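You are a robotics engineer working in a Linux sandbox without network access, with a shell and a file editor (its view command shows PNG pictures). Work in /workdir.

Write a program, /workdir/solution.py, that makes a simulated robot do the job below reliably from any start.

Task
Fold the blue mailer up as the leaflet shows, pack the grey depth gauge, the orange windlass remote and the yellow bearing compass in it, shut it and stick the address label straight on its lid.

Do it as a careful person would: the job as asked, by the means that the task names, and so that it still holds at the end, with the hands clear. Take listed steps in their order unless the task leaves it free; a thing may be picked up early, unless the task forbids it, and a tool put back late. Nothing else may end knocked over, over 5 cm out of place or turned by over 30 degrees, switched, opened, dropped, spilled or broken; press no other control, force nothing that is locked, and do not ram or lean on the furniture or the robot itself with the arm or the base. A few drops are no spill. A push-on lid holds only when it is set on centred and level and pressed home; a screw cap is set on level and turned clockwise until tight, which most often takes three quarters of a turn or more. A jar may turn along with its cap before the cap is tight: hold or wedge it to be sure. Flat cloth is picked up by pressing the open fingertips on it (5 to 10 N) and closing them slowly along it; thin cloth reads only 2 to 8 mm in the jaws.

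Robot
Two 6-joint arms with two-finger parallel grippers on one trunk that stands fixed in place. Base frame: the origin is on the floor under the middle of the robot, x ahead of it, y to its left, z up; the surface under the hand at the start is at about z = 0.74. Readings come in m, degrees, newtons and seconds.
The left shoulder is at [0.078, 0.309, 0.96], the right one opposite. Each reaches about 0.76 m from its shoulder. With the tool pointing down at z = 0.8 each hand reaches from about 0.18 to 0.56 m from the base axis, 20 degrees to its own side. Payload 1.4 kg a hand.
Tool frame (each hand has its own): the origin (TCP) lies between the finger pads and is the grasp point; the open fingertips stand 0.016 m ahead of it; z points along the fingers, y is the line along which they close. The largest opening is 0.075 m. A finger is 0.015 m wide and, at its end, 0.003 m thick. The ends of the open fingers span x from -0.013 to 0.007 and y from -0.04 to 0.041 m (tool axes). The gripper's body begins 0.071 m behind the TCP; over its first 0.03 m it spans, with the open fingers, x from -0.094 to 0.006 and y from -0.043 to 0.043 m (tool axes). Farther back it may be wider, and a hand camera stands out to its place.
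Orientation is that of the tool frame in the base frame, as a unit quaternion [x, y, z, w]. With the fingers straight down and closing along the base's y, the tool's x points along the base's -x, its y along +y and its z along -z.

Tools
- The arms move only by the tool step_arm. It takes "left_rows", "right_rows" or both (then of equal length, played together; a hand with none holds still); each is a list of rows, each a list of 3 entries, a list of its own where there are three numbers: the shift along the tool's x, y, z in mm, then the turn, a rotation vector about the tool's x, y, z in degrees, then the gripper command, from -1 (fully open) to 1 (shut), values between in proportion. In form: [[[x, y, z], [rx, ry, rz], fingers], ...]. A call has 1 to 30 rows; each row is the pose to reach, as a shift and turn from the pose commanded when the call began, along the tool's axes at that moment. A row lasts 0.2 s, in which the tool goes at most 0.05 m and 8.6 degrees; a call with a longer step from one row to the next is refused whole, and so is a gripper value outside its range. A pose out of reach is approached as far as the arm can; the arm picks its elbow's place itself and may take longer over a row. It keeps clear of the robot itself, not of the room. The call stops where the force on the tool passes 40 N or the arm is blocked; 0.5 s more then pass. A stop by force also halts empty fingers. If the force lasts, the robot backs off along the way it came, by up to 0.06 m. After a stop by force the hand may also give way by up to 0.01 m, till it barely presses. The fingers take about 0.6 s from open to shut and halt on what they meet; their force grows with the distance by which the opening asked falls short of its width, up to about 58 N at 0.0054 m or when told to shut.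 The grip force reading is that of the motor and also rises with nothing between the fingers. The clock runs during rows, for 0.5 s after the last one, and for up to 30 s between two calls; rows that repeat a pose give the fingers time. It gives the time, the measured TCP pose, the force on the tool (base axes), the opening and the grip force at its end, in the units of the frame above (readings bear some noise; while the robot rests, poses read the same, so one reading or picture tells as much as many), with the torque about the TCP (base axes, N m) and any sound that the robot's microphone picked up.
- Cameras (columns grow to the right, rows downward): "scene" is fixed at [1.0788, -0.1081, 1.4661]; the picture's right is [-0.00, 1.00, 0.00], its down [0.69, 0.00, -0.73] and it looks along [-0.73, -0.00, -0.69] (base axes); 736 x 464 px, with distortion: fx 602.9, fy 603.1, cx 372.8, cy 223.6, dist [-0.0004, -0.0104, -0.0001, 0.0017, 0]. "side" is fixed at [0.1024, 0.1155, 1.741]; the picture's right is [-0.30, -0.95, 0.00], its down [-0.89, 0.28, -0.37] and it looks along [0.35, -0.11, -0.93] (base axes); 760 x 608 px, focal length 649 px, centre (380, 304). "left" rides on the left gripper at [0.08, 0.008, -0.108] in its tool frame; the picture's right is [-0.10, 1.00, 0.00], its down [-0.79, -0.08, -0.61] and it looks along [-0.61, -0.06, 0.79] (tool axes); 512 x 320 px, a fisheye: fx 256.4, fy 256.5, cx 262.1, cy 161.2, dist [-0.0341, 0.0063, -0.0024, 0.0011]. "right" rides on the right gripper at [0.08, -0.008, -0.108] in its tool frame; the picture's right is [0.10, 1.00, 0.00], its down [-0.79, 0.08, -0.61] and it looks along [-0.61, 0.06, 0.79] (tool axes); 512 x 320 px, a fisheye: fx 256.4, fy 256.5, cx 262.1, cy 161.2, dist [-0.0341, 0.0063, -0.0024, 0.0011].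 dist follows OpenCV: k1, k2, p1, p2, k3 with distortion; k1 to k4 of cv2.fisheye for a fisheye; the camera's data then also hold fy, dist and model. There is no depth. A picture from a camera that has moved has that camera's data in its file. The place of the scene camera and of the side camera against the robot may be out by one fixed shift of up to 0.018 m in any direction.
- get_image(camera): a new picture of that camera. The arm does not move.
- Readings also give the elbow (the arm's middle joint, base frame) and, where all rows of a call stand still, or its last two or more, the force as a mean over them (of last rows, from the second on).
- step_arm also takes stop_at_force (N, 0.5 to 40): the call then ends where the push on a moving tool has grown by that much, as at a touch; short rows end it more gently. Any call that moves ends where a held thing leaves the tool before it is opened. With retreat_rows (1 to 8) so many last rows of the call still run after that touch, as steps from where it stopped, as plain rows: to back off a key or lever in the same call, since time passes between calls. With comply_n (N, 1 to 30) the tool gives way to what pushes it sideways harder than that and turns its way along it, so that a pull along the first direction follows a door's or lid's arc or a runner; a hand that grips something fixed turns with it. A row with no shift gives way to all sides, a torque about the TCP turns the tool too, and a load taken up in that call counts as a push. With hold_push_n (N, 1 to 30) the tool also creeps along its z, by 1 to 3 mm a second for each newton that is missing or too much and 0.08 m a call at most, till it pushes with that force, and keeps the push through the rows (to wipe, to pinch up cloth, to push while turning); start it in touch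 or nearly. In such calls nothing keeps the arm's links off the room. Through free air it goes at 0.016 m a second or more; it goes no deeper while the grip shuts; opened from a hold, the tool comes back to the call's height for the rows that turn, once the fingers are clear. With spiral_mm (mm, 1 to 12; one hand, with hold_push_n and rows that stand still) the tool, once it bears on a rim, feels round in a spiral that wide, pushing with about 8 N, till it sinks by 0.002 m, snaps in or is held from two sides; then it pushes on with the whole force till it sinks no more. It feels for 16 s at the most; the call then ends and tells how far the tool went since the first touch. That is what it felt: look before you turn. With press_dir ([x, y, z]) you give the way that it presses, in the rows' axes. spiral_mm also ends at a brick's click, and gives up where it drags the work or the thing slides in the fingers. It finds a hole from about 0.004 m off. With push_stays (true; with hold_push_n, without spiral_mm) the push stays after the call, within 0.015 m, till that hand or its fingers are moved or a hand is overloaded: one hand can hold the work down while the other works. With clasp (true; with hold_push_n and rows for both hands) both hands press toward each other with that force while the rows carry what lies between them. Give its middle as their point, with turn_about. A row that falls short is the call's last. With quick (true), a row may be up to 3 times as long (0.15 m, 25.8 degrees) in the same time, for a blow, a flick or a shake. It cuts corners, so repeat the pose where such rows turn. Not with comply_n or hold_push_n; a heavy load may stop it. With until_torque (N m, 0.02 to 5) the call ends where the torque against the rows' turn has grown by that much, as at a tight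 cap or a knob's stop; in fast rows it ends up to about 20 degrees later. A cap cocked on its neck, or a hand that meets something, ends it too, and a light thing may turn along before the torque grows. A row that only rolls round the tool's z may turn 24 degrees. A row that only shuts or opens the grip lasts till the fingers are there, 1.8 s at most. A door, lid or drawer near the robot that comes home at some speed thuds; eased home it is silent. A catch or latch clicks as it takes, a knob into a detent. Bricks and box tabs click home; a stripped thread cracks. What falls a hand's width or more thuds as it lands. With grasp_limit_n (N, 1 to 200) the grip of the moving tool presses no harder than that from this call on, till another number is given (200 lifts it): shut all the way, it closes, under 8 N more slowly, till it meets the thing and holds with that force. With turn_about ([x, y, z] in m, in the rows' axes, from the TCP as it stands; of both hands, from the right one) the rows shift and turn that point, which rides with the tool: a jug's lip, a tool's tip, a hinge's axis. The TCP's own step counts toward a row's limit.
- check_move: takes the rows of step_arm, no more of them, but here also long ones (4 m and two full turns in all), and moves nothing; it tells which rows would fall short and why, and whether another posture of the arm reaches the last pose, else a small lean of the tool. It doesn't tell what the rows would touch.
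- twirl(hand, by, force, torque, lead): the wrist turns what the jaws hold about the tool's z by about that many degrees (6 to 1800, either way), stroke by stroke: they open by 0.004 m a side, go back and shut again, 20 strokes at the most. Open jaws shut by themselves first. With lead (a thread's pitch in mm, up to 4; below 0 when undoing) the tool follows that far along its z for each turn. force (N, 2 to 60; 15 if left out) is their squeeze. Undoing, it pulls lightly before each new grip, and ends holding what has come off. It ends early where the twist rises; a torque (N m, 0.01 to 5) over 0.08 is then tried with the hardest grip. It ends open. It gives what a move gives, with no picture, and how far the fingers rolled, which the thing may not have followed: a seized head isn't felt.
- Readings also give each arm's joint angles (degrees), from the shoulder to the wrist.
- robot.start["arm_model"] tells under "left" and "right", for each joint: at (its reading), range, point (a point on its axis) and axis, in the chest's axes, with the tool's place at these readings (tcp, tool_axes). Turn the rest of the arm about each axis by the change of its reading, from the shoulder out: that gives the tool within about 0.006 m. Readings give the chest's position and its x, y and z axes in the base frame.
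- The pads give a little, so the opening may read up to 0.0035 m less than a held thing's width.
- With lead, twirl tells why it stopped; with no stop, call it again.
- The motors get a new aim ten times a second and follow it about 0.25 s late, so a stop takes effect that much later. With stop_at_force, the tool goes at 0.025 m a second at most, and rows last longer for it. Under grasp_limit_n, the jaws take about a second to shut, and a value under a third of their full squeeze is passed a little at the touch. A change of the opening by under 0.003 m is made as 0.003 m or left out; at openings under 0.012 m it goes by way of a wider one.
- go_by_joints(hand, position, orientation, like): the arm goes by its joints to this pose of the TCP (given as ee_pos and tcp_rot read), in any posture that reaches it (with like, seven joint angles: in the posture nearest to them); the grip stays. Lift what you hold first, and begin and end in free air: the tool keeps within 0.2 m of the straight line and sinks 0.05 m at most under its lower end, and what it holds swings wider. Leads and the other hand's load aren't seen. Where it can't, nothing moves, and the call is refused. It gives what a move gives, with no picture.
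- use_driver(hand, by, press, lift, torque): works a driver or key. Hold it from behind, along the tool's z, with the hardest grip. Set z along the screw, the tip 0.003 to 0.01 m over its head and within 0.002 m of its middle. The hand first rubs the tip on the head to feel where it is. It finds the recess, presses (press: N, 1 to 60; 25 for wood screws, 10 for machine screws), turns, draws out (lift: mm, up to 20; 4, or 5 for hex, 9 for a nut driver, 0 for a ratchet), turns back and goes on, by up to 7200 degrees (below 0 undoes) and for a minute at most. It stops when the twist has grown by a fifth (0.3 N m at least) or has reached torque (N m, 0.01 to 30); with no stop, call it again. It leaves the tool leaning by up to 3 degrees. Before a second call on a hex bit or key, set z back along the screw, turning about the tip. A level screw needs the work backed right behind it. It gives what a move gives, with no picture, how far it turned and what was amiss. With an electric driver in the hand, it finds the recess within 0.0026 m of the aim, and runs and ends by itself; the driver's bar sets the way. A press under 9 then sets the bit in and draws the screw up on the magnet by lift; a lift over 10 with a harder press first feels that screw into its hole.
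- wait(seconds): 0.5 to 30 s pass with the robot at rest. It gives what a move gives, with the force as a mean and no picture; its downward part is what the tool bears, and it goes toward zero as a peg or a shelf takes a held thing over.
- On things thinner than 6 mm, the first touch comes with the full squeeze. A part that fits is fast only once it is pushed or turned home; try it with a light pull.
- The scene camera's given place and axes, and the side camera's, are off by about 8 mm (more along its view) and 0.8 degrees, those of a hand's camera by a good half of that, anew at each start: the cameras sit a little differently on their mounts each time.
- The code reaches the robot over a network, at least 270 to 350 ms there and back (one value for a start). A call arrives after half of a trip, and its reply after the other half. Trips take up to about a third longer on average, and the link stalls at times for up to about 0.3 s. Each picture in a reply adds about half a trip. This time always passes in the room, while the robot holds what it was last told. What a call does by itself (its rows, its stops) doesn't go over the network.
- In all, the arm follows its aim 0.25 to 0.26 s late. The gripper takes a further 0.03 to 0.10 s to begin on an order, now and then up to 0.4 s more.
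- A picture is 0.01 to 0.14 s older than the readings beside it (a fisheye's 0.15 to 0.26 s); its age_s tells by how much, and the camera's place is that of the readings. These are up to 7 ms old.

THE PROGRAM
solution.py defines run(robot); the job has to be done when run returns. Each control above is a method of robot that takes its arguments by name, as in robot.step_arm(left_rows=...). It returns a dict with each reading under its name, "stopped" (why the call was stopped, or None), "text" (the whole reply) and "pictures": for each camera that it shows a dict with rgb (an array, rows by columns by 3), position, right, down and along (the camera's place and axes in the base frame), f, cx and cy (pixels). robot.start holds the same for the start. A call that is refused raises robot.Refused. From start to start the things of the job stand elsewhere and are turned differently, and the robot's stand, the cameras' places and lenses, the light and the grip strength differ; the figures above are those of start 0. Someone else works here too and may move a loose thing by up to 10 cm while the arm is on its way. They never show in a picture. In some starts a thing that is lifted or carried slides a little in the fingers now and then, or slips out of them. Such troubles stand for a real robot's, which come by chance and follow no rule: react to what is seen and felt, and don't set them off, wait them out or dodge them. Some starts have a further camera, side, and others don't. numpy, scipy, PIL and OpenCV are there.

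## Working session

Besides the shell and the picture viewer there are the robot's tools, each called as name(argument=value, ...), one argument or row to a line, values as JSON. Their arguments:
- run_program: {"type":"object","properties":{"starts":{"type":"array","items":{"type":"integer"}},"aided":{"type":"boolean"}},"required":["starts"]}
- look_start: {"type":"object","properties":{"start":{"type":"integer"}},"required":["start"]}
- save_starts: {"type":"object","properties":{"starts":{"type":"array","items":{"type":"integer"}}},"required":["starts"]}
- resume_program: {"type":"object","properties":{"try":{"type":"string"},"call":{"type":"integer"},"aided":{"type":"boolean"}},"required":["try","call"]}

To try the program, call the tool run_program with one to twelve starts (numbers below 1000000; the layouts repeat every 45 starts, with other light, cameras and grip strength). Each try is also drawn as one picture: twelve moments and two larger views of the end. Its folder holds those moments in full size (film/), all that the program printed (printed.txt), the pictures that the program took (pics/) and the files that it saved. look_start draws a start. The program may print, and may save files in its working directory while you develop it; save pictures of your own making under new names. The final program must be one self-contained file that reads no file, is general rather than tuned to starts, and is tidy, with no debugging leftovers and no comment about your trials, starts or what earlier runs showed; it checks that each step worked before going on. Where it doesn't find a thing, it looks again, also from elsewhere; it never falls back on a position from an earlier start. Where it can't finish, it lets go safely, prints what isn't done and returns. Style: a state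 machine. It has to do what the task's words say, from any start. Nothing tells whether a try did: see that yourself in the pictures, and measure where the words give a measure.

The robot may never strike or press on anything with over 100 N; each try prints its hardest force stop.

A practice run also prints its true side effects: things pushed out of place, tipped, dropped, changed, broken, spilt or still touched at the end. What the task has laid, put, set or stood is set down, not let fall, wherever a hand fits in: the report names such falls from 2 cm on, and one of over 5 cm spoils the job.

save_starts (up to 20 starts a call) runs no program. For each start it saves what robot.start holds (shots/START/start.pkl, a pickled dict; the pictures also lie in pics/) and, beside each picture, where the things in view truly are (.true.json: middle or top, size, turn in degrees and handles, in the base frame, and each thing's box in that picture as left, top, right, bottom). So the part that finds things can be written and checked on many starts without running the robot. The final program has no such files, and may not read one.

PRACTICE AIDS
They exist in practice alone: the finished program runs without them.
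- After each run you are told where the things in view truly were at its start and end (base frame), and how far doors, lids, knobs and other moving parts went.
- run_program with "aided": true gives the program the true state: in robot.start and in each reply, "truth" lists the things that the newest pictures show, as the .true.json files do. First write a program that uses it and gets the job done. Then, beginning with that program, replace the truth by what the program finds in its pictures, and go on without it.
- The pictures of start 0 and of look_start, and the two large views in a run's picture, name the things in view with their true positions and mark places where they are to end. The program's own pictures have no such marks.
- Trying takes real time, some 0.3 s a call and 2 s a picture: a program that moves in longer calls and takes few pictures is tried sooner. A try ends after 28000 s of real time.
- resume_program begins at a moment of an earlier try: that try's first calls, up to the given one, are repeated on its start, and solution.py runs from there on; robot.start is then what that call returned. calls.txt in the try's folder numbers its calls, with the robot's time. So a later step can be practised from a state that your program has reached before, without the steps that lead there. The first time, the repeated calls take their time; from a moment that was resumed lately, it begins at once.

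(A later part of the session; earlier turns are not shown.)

```bash
cd /workdir/dev; cat x_dev.py x_do.py; cat mk.sh
```

```text
# ---- development harness
import pickle, glob, os, time
np.set_printoptions(precision=3,suppress=True,linewidth=200)
class Spy:
    def __init__(s,robot,n=0): s.r=robot; s.n=n; s.truth=robot.start.get('truth') or []; s.log=[]; s.job=None; s.tag=''
    def __getattr__(s,k):
        a=getattr(s.r,k)
        if k in('start','Refused') or not callable(a): return a
        def f(**kw):
            r=a(**kw); s.n+=1; s.truth=r.get('truth') or s.truth
            if k=='get_image' and s.job:
                j=s.job; s.log.append(dict(n=s.n,tag=s.tag,cam=kw['camera'],pic=r['pictures'][kw['camera']],truth=s.truth,state=freeze(j)))
            elif r.get('stopped') or any(w in r.get('text','') for w in('out of reach','sound','click','heard')): print('  !!',s.n,r.get('stopped'),[l[:150] for l in r['text'].split('\n') if not l.startswith(('left_','right_','chest','time'))])
            return r
        return f
def freeze(j):
    def plain(o):
        if isinstance(o,dict): return {k:plain(v) for k,v in o.items() if k not in('robot','pictures','truth','arm_model','random')}
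        if isinstance(o,(list,tuple)): return type(o)(plain(v) for v in o)
        if type(o).__name__ in('Step','Arm','Motion','Eyes','Room','Mailer','Linkage','Job','Workplace','Thing','Label') or o is j: return dict(__cls=type(o).__name__,**plain({k:v for k,v in o.__dict__.items() if not(k=='arms' and o is not j)}))
        if isinstance(o,np.ndarray): return o.copy()
        return o
    return plain(j)
def thaw(d,robot,cls=None):
    def build(o):
        if isinstance(o,dict) and '__cls' in o:
            x=object.__new__(cls if o is d and cls else globals()[o['__cls']]); x.__dict__.update({k:build(v) for k,v in o.items() if k!='__cls'}); return x
        if isinstance(o,dict): return {k:build(v) for k,v in o.items()}
        if isinstance(o,(list,tuple)): return type(o)(build(v) for v in o)
        return o.copy() if isinstance(o,np.ndarray) else o
    j=build(d)
    for a in j.arms.values(): a.__dict__.setdefault('bias',np.zeros(6))
    j.motion.arms=j.eyes.arms=j.arms; j.motion.robot=j.eyes.robot=robot; j.random=np.random.default_rng(1); j.motion.clicks=0
    return j
SHORT=lambda n:n.replace('blue mailer ','').replace('lid wing','wing').replace('wall top','top').replace(' wall','').replace('lid tuck','tuck').replace('tuck flap','tuck')
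def true_folds(j): return {SHORT(t['name']):t['now'] for t in j.motion.robot.truth if 'now' in t}
def brief(F): return ' '.join('%s=%.0f'%(k.replace('right ','R').replace('left ','L').replace(' ear','E'),v) for k,v in F.items() if abs(v)>=1.5 and (k in ('lid','tuck') or not 88.5<v<91.5) and not(QUIET and k.split()[-1] in('top','inner')))
QUIET=True
def say(j,tag,h=None):
    s=''
    if h:
        a=j.arms[h]; P=inverse(j.mailer.place)@a.pose
        s='%s tip %s op %.1f sq %.0f F %s'%(h[0],(carry(P,(0,0,0.016))*1000).round(1),a.opening*1000,a.squeeze,(j.mailer.place[:3,:3].T@a.force).round())
    m=[t for t in j.motion.robot.truth if t['name']=='blue mailer']
    print(j.motion.robot.n,tag,s,'|',brief(true_folds(j)),'|',*((m[0]['centre'],m[0]['yaw']+90,m[0]['tilt']) if m and 'lag' not in tag else ()))
def checkpoint(j,name):
    pickle.dump((j.motion.robot.n,freeze(j)),open('cp_%s.pkl'%name,'wb')); print('CHECKPOINT',name,j.motion.robot.n,'t',j.motion.reply['time'])
def stored(run,name):
    if isinstance(name,int): return [(l['n'],l['state']) for l in pickle.load(open(glob.glob('/workdir/runs/%s*/log.pkl'%run)[0],'rb')) if l['n']==name][0]
    return pickle.load(open(glob.glob('/workdir/runs/%s*/cp_%s.pkl'%(run,name))[0],'rb'))
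def begin(robot,cls,resume=None):
    spy=Spy(robot)
    if resume:
        spy.n,d=stored(*resume); j=thaw(d,spy,cls)
    else: j=cls(spy)
    spy.job=j; return j
def finish(j): pickle.dump(j.motion.robot.log,open('log.pkl','wb'))
def load(run,name):
    class R: start={}
    n,d=stored(run,name); return thaw(d,Spy(R(),n))

def sync(j):
    j.eyes.view('scene'); j.mailer=j.mailer.folded(true_folds(j))
def pause(j,s):
    while s>0: j.motion.take(j.motion.robot.wait(seconds=min(s,30))); s-=30

MN='ik own other things table card'.split()
def report(j,h,build,p,other=None): return '%s %s'%(np.round(p,3),j.margins(h,build(*np.array(p)[:,None]),other)[0].round(1))
PUSH_ANGLES=[(-180,180),(-50,50),(-45,45)]*2
def best_hand(j,build,bounds,hands=SIDE,bonus=lambda p:0):
    R=[(h,*j.plan(h,build,bounds)) for h in hands]
    h,p,s=max(R,key=lambda r:min(r[2],0.8)+bonus(r[1])); print('  plan',h,report(j,h,build,p)); return h,p
def errs(j):
    T=true_folds(j); return ' '.join('%s %.0f/%.0f'%(k,j.mailer.folds[k],v) for k,v in T.items() if abs(v-j.mailer.folds[k])>1.5)
def see(j,cams,*a,**k):
    f=j.look(cams,*a,**k); print('  look',cams,'q %.2f'%f.quality,j.mailer.place[:2,3].round(4),errs(j)); return f
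def arrive(j,h,make,**k):
    s=make()['hover'][0]; j.travel(h,s.pose,s.opening); see(j,[h,'scene'],**k); M=make()
    j.motion.move(h,M['hover']); j.motion.settle([h]); return M
def clear(j,h):
    if j.arms[h].pose[2,3]<0.93: j.park(h)
def do_pinch(j,name,along,hands=SIDE,hold=10):
    build=lambda *p:edge_pinch(j.mailer,name,*p)
    h,p=best_hand(j,build,[along,(-1,1),(-35,35),(25,60)],hands,lambda p:p[3]/60); clear(j,OTHER[h])
    M=arrive(j,h,lambda:build(*p))
    j.motion.move(h,M['land'],speed=0.006)
    j.motion.move(h,M['squeeze'],grasp_limit_n=8)
    j.motion.move(h,M['lift'],grasp_limit_n=8,rate=3); say(j,'lift',h)
    if hold: j.motion.wait(hold)
    j.motion.move(h,M['leave'],grasp_limit_n=200)
    j.mailer=j.mailer.folded({name:0.6*(j.mailer.folds[name]+p[3])-5}); see(j,[h,'scene'],folds={name:8}); say(j,'pinched '+name); return h
def plan_hold(j,h,states,other,panels=('floor',),u=(-.05,.05),v=(-.09,.09)):
    build=lambda *p:bear_down([j.mailer.folded(s.folds) for s in states],panels,*p)
    p,s=j.plan(h,build,[u,v,(-180,180),(-40,40)],other); print('  hold',h,report(j,h,build,p,other))
    return build(*p),s
def with_helper(j,build,bounds,S,hands,**k):
    best=None
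    for h in hands:
        o=OTHER[h]; p,s=j.plan(h,build,bounds)
        if s<0 and best: continue
        H,sh=plan_hold(j,o,S,j.sweep(h,build(*p)),**k)
        if sh<0.7: p,s=j.plan(h,build,bounds,j.sweep(o,H)); H,sh=plan_hold(j,o,S,j.sweep(h,build(*p)),**k)
        print('  plan',h,report(j,h,build,p,j.sweep(o,H)))
        if best is None or min(s,sh)>best[0]: best=(min(s,sh),h,p,H)
        if best[0]>0.7: break
    _,h,p,H=best; clear(j,h); o=OTHER[h]
    j.travel(o,H['hover'][0].pose,0.04,settle=False); j.motion.move(o,H['land'],speed=0.008)
    return h,p,H
def watch(j,h,steps,tag,boost=1,adapt=True,**k):
    for st in steps:
        b=j.motion.bear(h,[st],boost,**k)
        if adapt: boost=b
        j.eyes.view('scene'); say(j,'%s [%s] lag %.1f boost %.2f'%(tag,brief({n:st.card.folds[n] for n in st.touch}) if st.card else '',1000*apart(j.arms[h].pose,st.pose)[0],b),h)
    return boost
def do_push(j,name,along,angles,hands=SIDE,hold=10,**k):
    S=lambda:[j.mailer.folded({name:a}) for a in [j.mailer.folds[name]]+[a for a in angles[:-1] if a>j.mailer.folds[name]+5]+[angles[-1]]]
    build=lambda *p:push(S(),name,*p)
    h,p,H=with_helper(j,build,[along,(.012,.02)]+PUSH_ANGLES,S(),hands,**k)
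    M=arrive(j,h,lambda:build(*p),folds={name:3})
    j.motion.move(h,M['enter'],speed=0.012)
    b=j.motion.bear(h,M['fold'],speed=0.008); b=watch(j,h,M['fold'][-1:],'push',b,speed=0.008)
    j.motion.wait(hold)
    j.motion.move(h,[s.boosted(b) for s in M['leave']],speed=0.015)
    j.mailer=j.mailer.folded({name:angles[-1]}); see(j,[h,'scene'],folds={name:8}); say(j,'pushed '+name)
    j.motion.move(OTHER[h],H['leave']); return h
ROLL=[(-.018,.018),(.012,.02),(-40,40),(10,60),(-40,40),(-46,20),(-.042,-.015)]
HOIST=[(.08,.115),(.02,.047),(-90,120),(-1,1)]
def stroke(m,name,crease,top,end,press,*p,**k):
    S=bending(m,{crease:top},{crease:end}); n=1+int(np.argmax([s.folds[crease] for s in S]))
    return crank(m,name,[crease],S[:n],S[n:],press,*p,**k)
def do_hoist(j,h='right'):
    name=h+' back ear'; o=OTHER[h]
    S=[j.mailer.folded({'back':a}) for a in (0,30,60,92)]
    sw=[]
    for rest,top in ((0,56),(26,74),(45,92)):
        m=j.mailer.folded({'back':rest}); build=lambda *p:stroke(m,name,'back',top,top if top==92 else springs_to(top)-3,5,*p)
        p,s=j.plan(h,build,HOIST); sw.append(j.sweep(h,build(*p)))
    sw[0].balls=np.vstack([x.balls for x in sw]); sw[0].told=np.vstack([x.told for x in sw])
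    H,s=plan_hold(j,o,S,sw[0]); clear(j,h)
    j.travel(o,H['hover'][0].pose,0.04,settle=False); j.motion.move(o,H['land'],speed=0.008)
    for stroke in range(4):
        for top in (92,80,68,56,44):
            build=lambda *p:stroke(j.mailer.folded({name:94}),name,'back',top,top if top==92 else springs_to(top)-3,5,*p)
            p,s=j.plan(h,build,HOIST,j.posture(o)); print('  hoist',top,report(j,h,build,p,j.posture(o)))
            if s>0.3: break
        M=arrive(j,h,lambda:build(*p),folds={name:3,'back':3})
        j.motion.move(h,M['enter'],speed=0.012); j.motion.move(h,M['shut'],grasp_limit_n=200)
        j.motion.move(h,M['fold']); j.motion.wait(1 if top==92 else 8); j.mailer=M['fold'][-1].card; see(j,['scene',o],folds={'back':5}); say(j,'top',h)
        if top==92: break
        j.motion.move(h,M['ease']); j.motion.move(h,M['leave'],speed=0.015); j.mailer=M['leave'][-1].card.folded({name:86})
        see(j,[h,'scene'],0.004,1.5,folds={'back':6}); say(j,'stroke')
    s=M['fold'][-1]
    for f in (8,):
        j.motion.move(h,[Step(s.pose,CARD,-f*Z,told=0,moment=s.moment)]*2); see(j,['scene',o],folds={'back':3}); say(j,'stay',h)
    j.motion.move(o,H['leave']); see(j,['scene',o],folds={'back':3}); say(j,'alone',h)
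    return M
def do_roll(j,h,side,p,verbose=False):
    M=arrive(j,h,lambda:roll(j.mailer,side,*p),folds={side+' inner':3})
    def go(part,**k):
        if verbose: watch(j,h,M[part],part,1,False,**k)
        else: j.motion.move(h,M[part][:-1] or M[part],**k); watch(j,h,M[part][-1:],part,1,False,**k)
    j.motion.move(h,M['enter'],speed=0.012)
    go('lift',speed=0.008)
    j.motion.move(h,M['spread'],speed=0.004); go('stand',speed=0.006); j.motion.wait(3)
    go('over',speed=0.004); go('down',speed=0.004,slips=5); go('lean',speed=0.008,rate=3,slips=5); checkpoint(j,'lean'+side)
    c=j.motion.clicks
    watch(j,h,M['seat'],'seat',1,False,speed=0.003,slips=5)
    for st in M['rock']:
        if j.motion.clicks>c: break
        watch(j,h,[st],'rock',1,False,rate=1.5,slips=5)
    assert j.motion.clicks>c
    j.motion.move(h,M['leave'][:1],slips=5); j.mailer=M['leave'][-1].card; see(j,[h,'scene'],0.008,4); say(j,'rolled')
    return M
WALL_GRIP=[(-.042,.03),(.022,.045),(-46,46),(-1,1)]
def between(a,b,n=4,lift=0.004):
    d=inverse(a)@b; yaw=math.degrees(math.atan2(d[1,0],d[0,0]))
    return [a@frame(turn(Z,yaw*t),d[:3,3]*t+(0,0,lift*(0<t<1))) for t in np.r_[0.02,np.linspace(0,1,n)[1:-1],0.98,1]]
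def do_carry(j,h,side,target):
    build=lambda *p:wall_grip(j.mailer,between(j.mailer.place,target),side,*p)
    p,s=j.plan(h,build,WALL_GRIP,j.posture(OTHER[h])); print('  grip',report(j,h,build,p))
    M=arrive(j,h,lambda:build(*p),metres=0.005,degrees=2)
    j.motion.move(h,M['enter'],speed=0.012); j.motion.move(h,M['shut'],grasp_limit_n=25)
    j.motion.move(h,M['carry'],speed=0.015,rate=3); j.motion.move(h,M['leave'],speed=0.015); j.mailer=M['stay'][0].card
    see(j,[h,OTHER[h],'scene'],0.005,2); say(j,'carried',h)
def do_hold(j,h,side,other):
    build=lambda *p:wall_grip(j.mailer,[j.mailer.place],side,*p)
    p,s=j.plan(h,build,WALL_GRIP,other); print('  hold',report(j,h,build,p,other))
    M=arrive(j,h,lambda:build(*p))
    j.motion.move(h,M['enter'],speed=0.012); j.motion.move(h,M['shut'],grasp_limit_n=25); j.motion.move(h,M['stay'])
    return M
def worst(j,h,M,n=3):
    a=j.arms[h]; R=[]
    for part,steps in M.parts.items():
        for k,s in enumerate(steps):
            if s.card is None: continue
            q=a.true.solve(s.pose)[0]; P=Posture(a,q[None],np.array([s.opening]),s.yielding(a.true.frames(q))[None]); g=panel_gaps(P.balls,s.card.frames())[0]
            if s.touch:
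                g[FINGERTIPS]=1
                for nm in s.touch: g[FINGERS,NAMES.index(nm)]=1
            r=g/BERTH[:,None]; b,p=np.unravel_index(r.argmin(),r.shape)
            R.append((round(float(r.min()),2),part,k,NAMES[p],int(b),(SHUT_HAND[b]*1000).round().tolist() if b<HAND else 'arm',q.round().tolist()))
    for r in sorted(R)[:n]: print('   ',*r)
def tr(j,n):
    t=[t for t in j.motion.robot.truth if t['name']==n]
    return '%s %s yaw %.0f tilt %.0f'%(n.split()[-1],t[0]['centre'],t[0]['yaw'],t[0]['tilt']) if t else '-'
def yaw_of(P): return math.degrees(math.atan2(P[1,0],P[0,0]))
def find_things(j,V):
    P,q=search(V,BOARD,BOARD_TOP); B,m=refine(V,BOARD,P,(.01,.01,8),j.random); print('board',q,m)
    if B[0,0]<0: B=B@frame(turn(Z,180))
    j.board=B=B@shift(0,0,-.009); j.places={}
    j.room.add('board',B,(.14,.08,.009)); j.room.add('basket',B@shift(.1,.25,0),(.2,.15,.1)); j.room.add('leaflet',B@shift(.35,-.36,0),(.17,.28,.3))
    for n,sh in ITEMS.items():
        P,q=search(V,sh,BOARD_TOP); P,m=refine(V,sh,P,(.008,.008,12),j.random,other=['green']); j.places[n]=P
        j.room.add(n,P,(*sh.half,sh.height)); print(n,'%.2f %.2f'%(q,m),P[:2,3],round(yaw_of(P)),tr(j,n))
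    P,q=search(V,LABEL,FEEDER_TOP); j.label,m=refine(V,LABEL,P,(.008,.008,10),j.random,other=('dark','wood')); print('label',q,m,j.label[:2,3],yaw_of(j.label))
    j.room.add('feeder',j.label@shift(.039,0,-.075),(.06,.06,.075)); j.room.add('label',j.label,(.045,.035,.001))
def see_item(j,n,cams,doubt=(.008,.008,8),other=('green',)):
    V=[j.eyes.view(c) for c in cams]; P,m=refine(V,ITEMS[n],j.places[n],doubt,j.random,other=other,card=j.mailer.frames()); j.places[n]=P
    print('  item %.2f'%m,P[:2,3],round(yaw_of(P)),tr(j,n)); return m
def do_pack(j,n,h='left'):
    sh=ITEMS[n]; j.room.boxes.pop(n,0); rnd=sh.turns==1
    def parts(along,lean,flip,askew,tilt,cant,spin):
        g=item_grip(sh,along,lean,flip); slot=j.mailer.place@shift(*SLOTS[n],CARD)@frame(turn(Z,spin if rnd else 90+90*sign(spin)))
        return g,slot,take(j.mailer,sh,j.places[n],g,askew,tilt),lay(j.mailer,sh,slot,g,cant)
    def build(*p): _,_,a,b=parts(*p); return joined(take=a,lay=b)
    a=sh.half[0]*0.4*(not rnd)
    p,s=j.plan(h,build,[(-a,a),(-45,45),(-1,1),(-180,180) if rnd else(-32,32),(-8,8),(-12,12),(-180,180)],j.posture(OTHER[h])); print(report(j,h,build,p))
    st=parts(*p)[2]['hover'][0]; j.travel(h,st.pose,st.opening); see_item(j,n,[h])
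    g,slot,M,_=parts(*p); j.motion.move(h,M['hover']); j.motion.settle([h])
    j.motion.move(h,M['enter'],speed=0.012); j.motion.move(h,M['shut'],grasp_limit_n=25); say(j,'shut',h)
    j.motion.move(h,M['lift'],speed=0.015); j.eyes.view(h); say(j,'lift',h); print(tr(j,n))
    st=parts(*p)[3]['hover'][0]; end=j.arms[h].true.solve(st.pose)[0]
    for k in range(3):
        route=j.room.route(j.arms[h],end,st.opening,j.mailer.frames(),j.posture(OTHER[h]),moved_balls(inverse(g),item_balls(sh)))
        try: j.motion.move(h,[Step(j.arms[h].true.tool(q),0) for q in route]); j.motion.settle([h]); break
        except Setback as e: say(j,'carry stop %s'%e,h)
    see(j,[h,'scene'],0.004,2); say(j,'over',h); print(tr(j,n),(j.arms[h].pose@inverse(g))[:3,3])
    _,slot,_,M=parts(*p); j.motion.move(h,M['hover']); j.motion.settle([h])
    j.motion.move(h,M['lower'],speed=0.012); j.eyes.view(h); say(j,'down',h); print(tr(j,n))
    j.motion.move(h,M['leave'],speed=0.012); j.places[n]=slot; see_item(j,n,[h],other=['blue']); print('   wanted',slot[:2,3]); say(j,'left',h)
    j.room.add(n,j.places[n],(*sh.half,sh.height))
WING=[(.15,.235),(.015,.048),(-100,100),(-1,1)]; TUCK=[(-.08,.08),(.012,.05),(-110,110),(-1,1)]
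def do_crank(j,h,name,tops,bounds,hold=10,gap=0.018,press=0):
    for top in tops:
        build=lambda *p:stroke(j.mailer,name,name,top,springs_to(top),press,*p,gap=gap)
        p,s=j.plan(h,build,bounds,j.posture(OTHER[h])); print('  crank',name,top,report(j,h,build,p,j.posture(OTHER[h])))
        if s>0.4: break
    M=arrive(j,h,lambda:build(*p),folds={name:3,'lid':3})
    j.motion.move(h,M['enter'],speed=0.012); j.motion.move(h,M['shut'],grasp_limit_n=200)
    assert j.arms[h].opening>0.001
    j.motion.move(h,M['fold']); j.motion.wait(hold); j.eyes.view('scene'); say(j,'top',h)
    j.motion.move(h,M['ease']); j.motion.move(h,M['leave'],speed=0.015,slips=3); j.mailer=M['leave'][-1].card
    see(j,[h,'scene'],0.004,1.5,folds={name:6,'lid':5}); say(j,'cranked')
def squeeze_bounds(name): return [(-.06,.06) if name=='tuck' else(.185,.215),(.04,.048),(-75,75),(0,25),(-1,1)]
def squeezing(m,name,top): return [m.folded({})]+bending(m,{name:top},{name:springs_to(top)})
def do_squeeze(j,h,name,top,hold=10):
    build=lambda *p:squeeze(squeezing(j.mailer,name,top),name,*p)
    p,s=j.plan(h,build,squeeze_bounds(name),j.posture(OTHER[h])); print('  squeeze',name,report(j,h,build,p,j.posture(OTHER[h])))
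    M=arrive(j,h,lambda:build(*p),folds={name:3,'lid':3})
    j.motion.move(h,M['enter'],speed=0.012)
    n=1+int(np.argmax([s.card.folds[name] for s in M['fold']]))
    watch(j,h,M['fold'][:n],'sq',1,False,speed=0.008,slips=3); j.motion.wait(hold)
    j.motion.move(h,M['fold'][n:]+M['leave'],speed=0.012,slips=3); j.mailer=M['leave'][-1].card
    see(j,[h,'scene'],0.004,1.5,folds={name:6,'lid':5}); say(j,'squeezed')
LEAD=[(-.03,.03),(-15,25),(25,65),(-35,35),(-1,1)]; STEADY=[(-180,180),(-45,45),(-45,45)]
def plan_shut(j,h,tuck=108):
    o=OTHER[h]; build=lambda *p:lead_tuck(j.mailer,*p,tuck)
    p,s=j.plan(h,build,LEAD); print('  lead',report(j,h,build,p))
    M=build(*p); sw=j.sweep(h,Manoeuvre(lead=M['tip'][-1:]+M['lead']+M['leave']))
    hold=lambda *p:steady(j.mailer,*p,tuck)
    ph,s=j.plan(o,hold,[(p[0]-.015,p[0]+.015)]+STEADY,sw); print('  steady',report(j,o,hold,ph,sw))
    return build,p,hold,ph
def do_shut(j,h,tuck=108):
    o=OTHER[h]; build,p,hold,ph=plan_shut(j,h,tuck); a=j.arms[h]
    M=arrive(j,h,lambda:build(*p),folds={'tuck':3,'lid':3}); H=hold(*ph); m0=j.mailer
    def tell(tag,st): j.eyes.view('scene'); say(j,'%s [%s] lag %s'%(tag,brief({n:st.card.folds[n] for n in('lid','tuck')}).replace('lag',''),(turned(inverse(m0.place),carry(a.pose,(0,0,TIP))-carry(a.meant,(0,0,TIP)))*1000).round(1)),h)
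    j.motion.move(h,M['enter'],speed=0.012)
    for st in M['tip']: j.motion.move(h,st,speed=0.008); tell('tip',st)
    j.mailer=M['tip'][-1].card; j.travel(o,H['hover'][0].pose,0); see(j,[o,h,'scene'],0.006,2,folds={'lid':4,'tuck':4}); 
    j.mailer=Mailer(j.mailer.place,m0.folds); M,H=build(*p),hold(*ph)
    j.motion.move(o,H['hover']+H['enter'],speed=0.01); say(j,'on',o)
    for s1,s2 in zip(M['lead'],H['lead']): j.motion.follow({h:[s1],o:[s2]},speed=0.005); tell('lead',s1)
    j.motion.play({h:M['leave'],o:H['hold']},speed=0.005); tell('leave',s1); say(j,'hold',o)
    watch(j,o,H['press'],'press',1,False,speed=0.005); j.motion.wait(10); j.motion.move(o,H['leave'],speed=0.008); j.mailer=H['leave'][-1].card
    see(j,[h,'scene'],0.004,1.5,folds={'lid':8}); say(j,'shut')
def merged(*sw):
    sw[0].balls=np.vstack([x.balls for x in sw]); sw[0].told=np.vstack([x.told for x in sw]); return sw[0]
def lid_sweep(j,h,names):
    sw=[]
    for name in names:
        build=lambda *p:stroke(j.mailer,name,name,95,55,0,*p)
        p,s=j.plan(h,build,TUCK if name=='tuck' else WING); sw.append(j.sweep(h,build(*p)))
        build=lambda *p:squeeze(squeezing(j.mailer.folded({name:55}),name,160),name,*p)
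        p,s=j.plan(h,build,squeeze_bounds(name)); sw.append(j.sweep(h,build(*p)))
    return merged(*sw)

CLAMP=[(-.06,.06),(.042,.048),(-65,65),(-1,1)]; PRESS=[(-.05,.05),(.012,.025),(-180,180),(-20,10),(-30,30)]
def do_press(j,h):
    build=lambda *p:press_lid(j.mailer,*p)
    p,s=j.plan(h,build,PRESS,j.posture(OTHER[h])); print('  press',report(j,h,build,p,j.posture(OTHER[h])))
    M=arrive(j,h,lambda:build(*p),folds={'tuck':3,'lid':3})
    j.motion.move(h,M['enter'],speed=0.012)
    watch(j,h,M['press'],'press',1,False,speed=0.008); j.motion.wait(10)
    watch(j,h,M['leave'],'leave',1,False,speed=0.008); j.mailer=M['leave'][-1].card; sync(j); say(j,'pressed')
LABEL_BOUNDS=[(-.028,.028),(-100,100),(0,40),(-1,1),(-1,1),(8,40)]
def label_plan(j):
    def build(across,askew,pitch,flip,about,slope):
        M=joined(peel=peel(j.mailer,j.label,across,askew,pitch,flip),apply=apply_label(j.mailer,label_grip(across,askew,pitch,flip),pitch,about,slope))
        M.liking=M.liking-(pitch/50)**2-(askew/150)**2; return M
    return build
#!/bin/bash
cd /workdir/dev; cat p[0-9][0-9]_*.py "$@" > ../solution.py; python3 -m py_compile ../solution.py; date
```

```bash
cd /workdir/dev; cat lib.py; for f in e32 e35 e36; do echo "#### $f"; cat $f.py; done; grep -l "do_roll" e*.py; grep -l "do_push" e*.py; grep -l "survey" e*.py
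```

```text
from util import *
import time
for f in sorted(glob.glob('/workdir/dev/p[0-9][0-9]_*.py')): exec(compile(open(f).read(),f,'exec'))
def true_mailer(T):
    m=[t for t in T if t['name']=='blue mailer'][0]
    F={}
    for t in T:
        if 'now' in t:
            n=t['name'].replace('blue mailer ','').replace('lid wing','wing').replace('wall top','top').replace(' wall','').replace('lid tuck','tuck').replace('tuck flap','tuck'); F[n]=t['now']
    return Mailer(frame(turn(Z,m['yaw']+90),(m['centre'][0],m['centre'][1],0.74)),F)
def overlay(view,mailer,scale=1,im=None):
    im=cv2.resize(view.rgb,None,fx=scale,fy=scale,interpolation=cv2.INTER_CUBIC) if im is None else im
    i,p,o,b=visible_edges(view,mailer.frames())
    for a,bb in zip((view.project(p)+0.5)*scale-0.5,b): cv2.circle(im,tuple(int(v) for v in a.round()),0 if scale<2 else 1,(255,0,255) if bb else (255,255,0),-1)
    return im
def tile(ims,n,name='a'):
    h=max(i.shape[0] for i in ims); w=max(i.shape[1] for i in ims)
    ims=[np.pad(i,((0,h-i.shape[0]),(0,w-i.shape[1]),(0,0))) for i in ims]
    while len(ims)%n: ims.append(0*ims[0])
    save(name,np.vstack([np.hstack(ims[j:j+n]) for j in range(0,len(ims),n)]))
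exec(open('/workdir/dev/x_dev.py').read())
def draw(steps,axes=(0,2),scale=1100,W=300,H=330,centre=(0.02,0.13),every=1):
    ims=[]
    for s in steps[::every]:
        if s.card is None: continue
        im=np.full((H,W,3),255,np.uint8); B=inverse(s.card.place)
        px=lambda p:np.stack([(p[...,axes[0]]-centre[0])*scale+W/2,H/2-(p[...,axes[1]]-centre[1])*scale],-1).round().astype(np.int32)
        for n,m in zip(NAMES,s.card.frames()):
            o=PANELS[n][3]; cv2.polylines(im,[px(carry(B@m,vector(o[:,0],o[:,1],CARD/2)))],True,(0,0,255) if n in s.touch else(160,160,220),1)
        for b in moved_balls(B@s.pose,SHUT_HAND+scaled(JAW,s.opening)[...,None]*(0,.5,0,0)): cv2.circle(im,tuple(int(v) for v in px(b)),max(1,int(b[3]*scale)),(60,60,60),1)
        a=carry(B,s.at); cv2.line(im,tuple(int(v) for v in px(a)),tuple(int(v) for v in px(a+turned(B,s.force)*0.01)),(255,0,0),2)
        cv2.putText(im,'%.0f'%(1000*s.opening),(3,14),0,0.5,(0,0,0),1); ims.append(im)
    return ims
class Replay:
    start={}
    def __init__(s,pics): s.pics=pics
    def get_image(s,camera): return dict(pictures={camera:s.pics[camera]})
def logs(run): return pickle.load(open(glob.glob('/workdir/runs/%s*/log.pkl'%run)[0],'rb'))
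def replay(l):
    j=thaw(l['state'],Replay({l['cam']:l['pic']})); return j,j.eyes.view(l['cam'])
#### e32
def run(robot):
    j=begin(robot,Workplace,('053','packed'))
    try:
        for h,a in j.arms.items():
            a.step=None; print(h,'before',a.reading-a.aim,a.trim); j.motion.anchor(h); print(' after',a.reading-a.aim)
        j.park('left'); see(j,['left','right','scene'],.005,2); sync(j)
        H=do_hold(j,'left','left',lid_sweep(j,'right',['right wing']))
        do_crank(j,'right','right wing',(110,100),WING); print([a.trim for a in j.arms.values()])
        do_squeeze(j,'right','right wing',158); j.park('right'); j.motion.move('left',H['leave']); j.park('left'); checkpoint(j,'wings1')
        H=do_hold(j,'right','right',lid_sweep(j,'left',['left wing','tuck']))
        do_crank(j,'left','left wing',(110,100),WING)
        do_squeeze(j,'left','left wing',158); checkpoint(j,'wings2')
        do_crank(j,'left','tuck',(110,100,90,80),TUCK,gap=0.018); checkpoint(j,'tuck1')
        do_squeeze(j,'left','tuck',160); j.motion.move('right',H['leave']); j.park('right'); checkpoint(j,'tuck2')
        do_shut(j,'left'); checkpoint(j,'shut'); print([a.trim for a in j.arms.values()])
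    finally: finish(j)
#### e35
def run(robot):
    j=begin(robot,Workplace,('054','tuck1'))
    try:
        s=j.arms['right'].step; j.motion.move('right',[Step(s.pose,.0095,told=0),Step(s.pose,.03),Step(s.pose,.03),Step(shift(0,0,.05)@s.pose,.03)],slips=2); j.park('right'); j.park('left')
        do_shut(j,'left'); j.park('left'); j.park('right'); j.motion.wait(20); sync(j); say(j,'end'); checkpoint(j,'shut')
    finally: finish(j)
#### e36
def see_label(j,cams):
    V=[j.eyes.view(c) for c in cams]; j.label,m=refine(V,LABEL,j.label,(.008,.008,6),j.random,other=('dark','wood')); print('label',m,j.label[:2,3],yaw_of(j.label),tr(j,'address label'))
def run(robot):
    j=begin(robot,Workplace,('059','shut')); h='right'
    try:
        for n in ('label',*ITEMS): j.room.boxes.pop(n,0)
        j.gaze(h,j.label[:3,3]); see_label(j,[h])
        build=label_plan(j); p,s=j.plan(h,build,LABEL_BOUNDS); print(report(j,h,build,p))
        M=build(*p); st=M['peel hover'][0]; j.travel(h,st.pose,st.opening)
        def tell(tag):
            for c in ('right','left','scene'): j.eyes.view(c)
            say(j,tag,h); print('    ',[t for t in j.motion.robot.truth if t['name']=='address label'])
        j.gaze('left',carry(j.mailer.place,(0,-.1,.07)),bearing=-Y)
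        tell('hover'); j.motion.move(h,M['peel enter'],speed=0.01); j.motion.settle([h]); tell('enter')
        j.motion.move(h,M['peel shut'],grasp_limit_n=200); tell('shut')
        for st in M['peel lift']: j.motion.move(h,st,speed=0.006); tell('lift')
        checkpoint(j,'peeled')
        st=M['apply hover'][0]; j.travel(h,shift(0,0,.04)@st.pose,0); see(j,['left','scene']); M=build(*p); tell('over')
        j.motion.move(h,M['apply hover']); j.motion.settle([h]); tell('hover'); checkpoint(j,'over')
        for st in M['apply lower']: j.motion.move(h,st,speed=0.006); tell('lower')
        checkpoint(j,'laid')
        for st in M['apply leave']: j.motion.move(h,[st]*2,speed=0.006,slips=3); tell('leave')
        j.park(h); tell('end')
    finally: finish(j)
e16.py
e17.py
e18.py
e23.py
e24.py
e26.py
e28.py
e29.py
e14.py
e16.py
e11.py
e12.py
e14.py
e15.py
e16.py
```

```bash
cd /workdir/dev; cat t11.py t24.py t27.py t29.py; ls ../runs | tail -15
```

```text
from lib import *
exec(open('x_do.py').read())
import sys
FOLDED={n:90. for n in NAMES[1:] if 'wing' not in n and n not in('lid','tuck')}|{'front':88,'back':88.5,'left top':80,'right top':80,'left inner':100,'right inner':100}
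def world(i):
    j=load('018','survey'); T=truth(i); j.room.boxes={}
    for a in j.arms.values(): a.true=a.nominal; a.errors=np.array([np.zeros(6),SAG]); a.seen=np.zeros(6)
    j.places={n:frame(turn(Z,T[n]['yaw']),(*T[n]['centre'][:2],BOARD_TOP)) for n in ITEMS}
    r=T['orange windlass remote']; B=j.board=frame(turn(Z,(r['yaw']+180)%180-90-4),(r['centre'][0],r['centre'][1],TABLE))
    j.room.add('board',B,(.14,.08,.009)); j.room.add('basket',B@shift(.1,.25,0),(.2,.15,.1)); j.room.add('leaflet',B@shift(.35,-.36,0),(.17,.28,.3))
    for n,p in j.places.items(): j.room.add(n,p,(*ITEMS[n].half,ITEMS[n].height))
    t=T['address label']; j.label=frame(turn(Z,t['yaw']+90),(*t['centre'][:2],FEEDER_TOP))
    j.room.add('feeder',j.label@shift(.039,0,-.075),(.06,.06,.075)); j.room.add('label',j.label,(.045,.035,.001))
    j.mailer=Mailer(frame(turn(Z,T['blue mailer']['yaw']+90),(*T['blue mailer']['centre'][:2],TABLE)))
    return j
if __name__=='__main__':
  for i in map(int,sys.argv[1:]):
    j=world(i); j.mailer=Mailer(frame(np.eye(3),(0.36,min(0,j.board[1,3]-.22),TABLE)),FOLDED)
    for n,sh in ITEMS.items():
        del j.room.boxes[n]; slot=j.mailer.place@shift(*SLOTS[n],CARD); rnd=sh.turns==1
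        def build(along,lean,flip,askew,tilt,cant,spin):
            g=item_grip(sh,along,lean,flip); return joined(take=take(j.mailer,sh,j.places[n],g,askew,tilt),lay=lay(j.mailer,sh,slot@frame(turn(Z,spin*rnd+(not rnd)*(90+90*sign(spin)))),g,cant))
        a=sh.half[0]*0.4*(not rnd)
        t0=time.time(); p,s=j.plan('left',build,[(-a,a),(-45,45),(-1,1),(-180,180) if rnd else(-32,32),(-8,8),(-12,12),(-180,180)])
        print(i,n[0],'r=%.2f'%np.hypot(j.places[n][0,3]-.06,j.places[n][1,3]-.3),report(j,'left',build,p),round(time.time()-t0,1))
from lib import *
for i in range(45):
    T=truth(i)
    g=lambda n:'%s %4.0f'%(np.array(T[n]['centre'][:2]),T[n]['yaw']+90) if n in T else '-'
    print(i,'mailer',g('blue mailer'),'label',g('address label'),'board',g('instrument board'),'gauge',g('grey depth gauge'))
from t11 import *
import multiprocessing as mp
def pushing(m,name,top): return [m.folded({name:a}) for a in [m.folds[name]]+list(np.linspace(35,top,7))+[88]]
def one(a):
    x,y,yaw=a; j=world(14); j.room.boxes={}; P=frame(turn(Z,yaw),(x,y,TABLE)); F={}; out={}
    def go(tag,build,b,hands=SIDE,other=None):
        R=[(h,*j.plan(h,build,b,other)) for h in hands]; out[tag]='/'.join('%4.1f'%r[2] for r in R); return max(R,key=lambda r:r[2])
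    M=lambda **k:Mailer(P,F)
    for s in SIDE: go('pi'+s[0],lambda *p:edge_pinch(M(),s+' inner',*p),[(-.012,.012),(-1,1),(-35,35),(32,45)],[s]); F[s+' inner']=15
    for s in SIDE:
        n=s+' back ear'; go('pe'+s[0],lambda *p:edge_pinch(M(),n,*p),[(.075,.104),(-1,1),(-35,35),(32,45)]); F[n]=14
        go('Pe'+s[0],lambda *p:push(pushing(M(),n,148),n,*p),[(.075,.104),(.012,.02)]+PUSH_ANGLES); F[n]=87
    go('pf',lambda *p:edge_pinch(M(),'front',*p),[(-.085,.085),(-1,1),(-35,35),(32,45)]); F['front']=14
    go('Pf',lambda *p:push(pushing(M(),'front',150),'front',*p),[(-.085,.085),(.012,.02)]+PUSH_ANGLES); F['front']=88
    for s in SIDE:
        n=s+' front ear'; F[n]=-14; go('ce'+s[0],lambda *p:stroke(M(),n,n,149,87,0,*p),[(-.112,-.085),(.02,.045),(-130,130),(-1,1)]); F[n]=87
    for rest,top in((0,56),(26,78),(45,92)):
        F['back']=rest; h,p,s=go('h%d'%top,lambda *p:stroke(M(),'right back ear','back',top,top if top==92 else springs_to(top)-3,5,*p),HOIST,['right'])
    F['back']=90; go('rl',lambda *p:roll(M(),'left',*p),ROLL,['left']); go('rr',lambda *p:roll(M(),'right',*p),ROLL,['right'])
    return '%.2f %5.2f %3d '%a+' '.join(k+v for k,v in out.items())
if __name__=='__main__':
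    t0=time.time()
    with mp.Pool(2) as pool:
        for r in pool.imap(one,eval(sys.argv[1])): print(r,flush=True)
    print(time.time()-t0)
from lib import *
exec(open('x_do.py').read())
import multiprocessing as mp
def cal(i):
    S=start(i); V=[]; M=true_mailer(list(truth(i).values())); arms={h:Arm(h,S) for h in SIDE}
    for cam in S['pictures']:
        v=View(S['pictures'][cam]); v.camera=cam; v.slack=free_twists(v.eye,0.008,0.6) if cam not in SIDE else free_twists(v.eye,0.012,3)
        v.robot=np.vstack([arm_balls(a.true.frames(a.joints),a.opening)+(0,0,0,.02) for h,a in arms.items() if h!=cam])
        if cam in SIDE: v.mask=own_hand_mask(v,arms[cam].pose,.075)
        f=Fit(M,[v],np.zeros((6,0)),{},rounds=11)
        if f.quality>.5 or cam not in SIDE: V.append(v)
    return V
def one(i):
    V=cal(i); rnd=np.random.default_rng(0); F=[v for v in V if v.camera not in SIDE]
    P,q=search(F,BOARD,BOARD_TOP); B,m=refine(F,BOARD,P,(.01,.01,8),rnd)
    if B[0,0]<0: B=B@frame(turn(Z,180))
    W=[v for v in V if v.camera!='scene']
    L,ql=search(W,LEAFLET,TABLE,0.004,3,(0.55,1.0,-.6,.4)) if W else (frame(np.eye(3),(.64,-.1,TABLE)),0)
    return i,B,m,L,ql,[v.camera for v in W]
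if __name__=='__main__':
    with mp.Pool(2) as pool: R=pool.map(one,range(45))
    pickle.dump({r[0]:r[1:] for r in R},open('things.pkl','wb'))
    for i,B,m,L,ql,c in R:
        M=true_mailer(list(truth(i).values())); tip=carry(M.place,np.array([(.308,.065,0),(.308,-.065,0)]))
        print(i,'x0 %.3f'%M.place[0,3],'board',B[:2,3],round(yaw_of(B)),'%.2f'%m,'leaflet',L[:2,3],round(yaw_of(L)),'%.2f'%ql,'gap %.3f'%-carry(inverse(L),tip)[:,0].max(),''.join(x[0] for x in c))
046_start14
047_start14
048_start14
049_start14
050_start14
051_start14
052_start14
053_start14
054_start14
055_start14
056_start14
057_start14
058_start14
059_start14
060_start14
```

```bash
cd /workdir/dev; for f in e16 e18 e19 e23 e28 e29 e30; do echo "#### $f"; cat $f.py; done
```

```text
#### e16
def run(robot):
    j=begin(robot,Workplace,('018','survey'))
    try:
        j.room.add('feeder',frame(turn(Z,37),(0.533+0.031-0.013,-0.335+0.023,0.777)),(0.06,0.06,0.038))
        for s in SIDE: do_pinch(j,s+' inner',(-.012,.012))
        for s in SIDE:
            do_pinch(j,s+' back ear',(.075,.104))
            do_push(j,s+' back ear',(.075,.104),(35,55,75,95,115,132,148,88),panels=('floor','back','lid'),u=(-.05,.24))
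        checkpoint(j,'backears')
        do_pinch(j,'front',(-.085,.085))
        do_push(j,'front',(-.085,.085),(40,55,70,90,110,130,145,158,92)); checkpoint(j,'front')
        for s in SIDE: do_crank(j,s+' front ear',(-.112,-.085),(.02,.045),(30,60,90,120,147,120,88),panels=('floor','back','lid'),u=(-.05,.24))
        checkpoint(j,'ears')
        sync(j)
        build=lambda *p:roll(j.mailer,'right',*p)
        h,p,H=with_helper(j,build,ROLL,[j.mailer],['right'])
        do_roll(j,h,'right',p)
        j.motion.move(OTHER[h],H['leave']); checkpoint(j,'rolled')
    finally: finish(j)
#### e18
def run(robot):
    j=begin(robot,Workplace,('031','ears'))
    try:
        sync(j); j.mailer=j.mailer.folded({'left front ear':-14,'left inner':17,'right inner':13})
        K=dict(panels=('floor','back','lid'),u=(-.05,.24))
        do_crank(j,'left front ear',(-.112,-.085),(.02,.045),(60,90,120,147,120,88),skew=35,hands=['left','right'],**K)
        checkpoint(j,'ears4'); sync(j)
        do_crank(j,'right back ear',(.075,.115),(.015,.045),(20,40,60,32),hands=['right'],crease='back',hold=5)
        sync(j)
        do_crank(j,'right back ear',(.075,.115),(.015,.045),(50,70,92,92),hands=['right'],crease='back',stay=True,hold=1)
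        checkpoint(j,'held'); sync(j)
        build=lambda *p:roll(j.mailer,'left',*p)
        p,s=j.plan('left',build,ROLL,j.posture('right')); print(report(j,'left',build,p,j.posture('right')))
        do_roll(j,'left','left',p)
        checkpoint(j,'rolled')
    finally: finish(j)
#### e19
def run(robot):
    j=begin(robot,Workplace,('032',312))
    try:
        h='left'; side='left'; flip=1
        base=Flap(j.mailer.folded({'left outer':0}),'left outer')
        card=j.mailer.folded({'left outer':90,'left top':90,'left inner':90})
        def seat(lean,along,up,force=0):
            R=base.axes@leaning(-90*flip,0,lean)
            at=base.point(along,-0.0034,0.0685+up)
            return Step(tool_at(R,at,(0.006,0,-0.071)),0.0098,-force*Z,at,card,['left outer','left top','left inner'],0)
        def st(tag): j.eyes.view('scene'); j.eyes.view('left'); say(j,tag,h)
        p=[-0.012,0.891,0.02,-6.198,17.54,-1.469,-17.533]
        M=roll(j.mailer,side,*p)
        j.motion.move(h,M['shut'],grasp_limit_n=6); st('shut')
        for lean,al,up in((-25,-0.035,0.035),(-34,-0.035,0.022),(-43,-0.03,0.012)):
            s=seat(lean,al,up); print(j.margins(h,Manoeuvre(a=[Step(s.pose[None],0.01,card=card,touch=s.touch)]),j.posture('right')).round(1))
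            j.motion.move(h,s,grasp_limit_n=6,speed=0.008,rate=3); st('lean')
        checkpoint(j,'lean')
        for up,f in((0.006,0),(0.003,2),(0.002,6),(0.001,10),(0,14),(0,18),(0,24),(0,30)):
            j.motion.move(h,[seat(-43,-0.03,up,f)]*2,grasp_limit_n=6,speed=0.003); st('press %d'%f)
        j.motion.move(h,[seat(-43,-0.03,0,18)]*2,grasp_limit_n=30); st('squeeze')
        s=seat(-43,-0.03,0.01)
        j.motion.move(h,s,grasp_limit_n=6); st('up')
        j.motion.move(h,[Step(s.pose,0.03)]*2,grasp_limit_n=200); st('open')
        j.motion.move(h,[Step(shift(0,0,0.07)@s.pose,0.03)]*2); st('away')
        j.mailer=card; checkpoint(j,'rolled')
    finally: finish(j)
#### e23
def run(robot):
    j=begin(robot,Workplace,('032','ears4'))
    try:
        sync(j); K=do_hoist(j); assert true_folds(j).get("back",90)>86
        checkpoint(j,'held')
        build=lambda *p:roll(j.mailer,'left',*p)
        p,s=j.plan('left',build,ROLL,j.posture('right')); print(report(j,'left',build,p,j.posture('right')))
        do_roll(j,'left','left',p)
        j.motion.move('right',K['leave'],grasp_limit_n=200,speed=0.01); see(j,['right','left']); say(j,'free')
        checkpoint(j,'rolled')
    finally: finish(j)
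#### e28
def run(robot):
    j=begin(robot,Workplace,('046','free'))
    try:
        P=j.arms['left'].meant
        j.mailer=j.mailer.folded({'back':88.5,'right back ear':87,'left top':82,'left inner':97,'left back ear':90,'left front ear':90})
        j.motion.move('left',[Step(P,0.024),Step(shift(0,0,0.075)@P,0.024)],speed=0.015)
        j.park('right'); see(j,['left','right','scene'],0.004,2)
        target=frame(turn(Z,0),(0.39,0.03,TABLE))
        do_carry(j,'left','left',target); checkpoint(j,'carried')
        build=lambda *p:roll(j.mailer,'right',*p)
        p,s=j.plan('right',build,ROLL); H=do_hold(j,'left','left',j.sweep('right',build(*p)))
        build=lambda *p:roll(j.mailer,'right',*p)
        p,s=j.plan('right',build,ROLL,j.posture('left')); print(report(j,'right',build,p,j.posture('left')))
        M=do_roll(j,'right','right',p)
        j.motion.move('right',M['leave'][1:],speed=0.015)
        j.motion.move('left',H['leave'],speed=0.015); see(j,['right','left','scene'],0.005,2); say(j,'free')
        checkpoint(j,'walls')
    finally: finish(j)
#### e29
def run(robot):
    j=begin(robot,Workplace,('048','carried'))
    try:
        j.arms['right'].resync()
        for a in j.arms.values(): a.step=None
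        build=lambda *p:roll(j.mailer,'right',*p)
        p,s=j.plan('right',build,ROLL); H=do_hold(j,'left','left',j.sweep('right',build(*p)))
        build=lambda *p:roll(j.mailer,'right',*p)
        p,s=j.plan('right',build,ROLL,j.posture('left')); print(report(j,'right',build,p,j.posture('left')))
        M=do_roll(j,'right','right',p)
        j.motion.move('right',M['leave'][1:],speed=0.015)
        j.motion.move('left',H['leave'],speed=0.015); see(j,['right','left','scene'],0.005,2); say(j,'free')
        checkpoint(j,'walls')
    finally: finish(j)
#### e30
def run(robot):
    j=begin(robot,Workplace,('050','walls'))
    try:
        sync(j); j.park('right')
        j.gaze('left',np.array([0.5,0.25,0.75]))
        find_things(j,[j.eyes.view(c) for c in('left','right','scene')]); checkpoint(j,'found')
        n='grey depth gauge'; sh=ITEMS[n]; del j.room.boxes[n]; h='left'
        def press(P,yaw,lean,x,op,f,up=0,card=None):
            return Step(P@tool_at(leaning(yaw,0,lean),vector(x,0,sh.height+up),vector(corner(lean),0,TIP)),op,-f*Z,card=card)
        for x,op,moves in((0,0.05,[shift(-.02,0,0),None]),(0.026,0,[shift(-0.03,0,0)])):
            P=j.places[n]
            if P[1,0]<0: P=j.places[n]=P@frame(turn(Z,180))
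            build=lambda yaw,lean:Manoeuvre(a=[press(P,yaw,lean,x,op,0,0.02,j.mailer),press(P,yaw,lean,x,op,6,0,j.mailer)])
            p,s=j.plan(h,build,[(-95,-85),(-40,40)]); print(report(j,h,build,p))
            j.travel(h,press(P,*p,x,op,0,0.02).pose,op); j.motion.move(h,[press(P,*p,x,op,0),press(P,*p,x,op,6)],speed=0.008)
            j.eyes.view('scene'); print('pressed',tr(j,n)); say(j,'',h)
            for m in moves:
                path=[(shift(*(m[:3,3]*t))@P if m is not None else P@frame(turn(Z,30*t))) for t in np.linspace(0,1,5)[1:]]
                for Q in path:
                    st=press(Q,*p,x,op,6)
                    if m is not None: st.force=st.force+unit(m[:3,3])*3.5
                    else: st.moment=Z*0.12
                    j.motion.move(h,st,speed=0.005,rate=3); j.eyes.view('scene'); print('  drag',tr(j,n),'lag',((st.pose-j.arms[h].pose)[:3,3]*1000).round(),apart(st.pose,j.arms[h].pose)[1].round(),j.arms[h].force)
                P=path[-1]
            j.motion.move(h,[press(P,*p,x,op,6),press(P,*p,x,op,0),press(P,*p,x,op,0,0.04)],speed=0.012)
            see_item(j,n,[h,'scene'],(.03,.03,45))
        for n in ITEMS: do_pack(j,n)
        checkpoint(j,'packed')
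    finally: finish(j)
```

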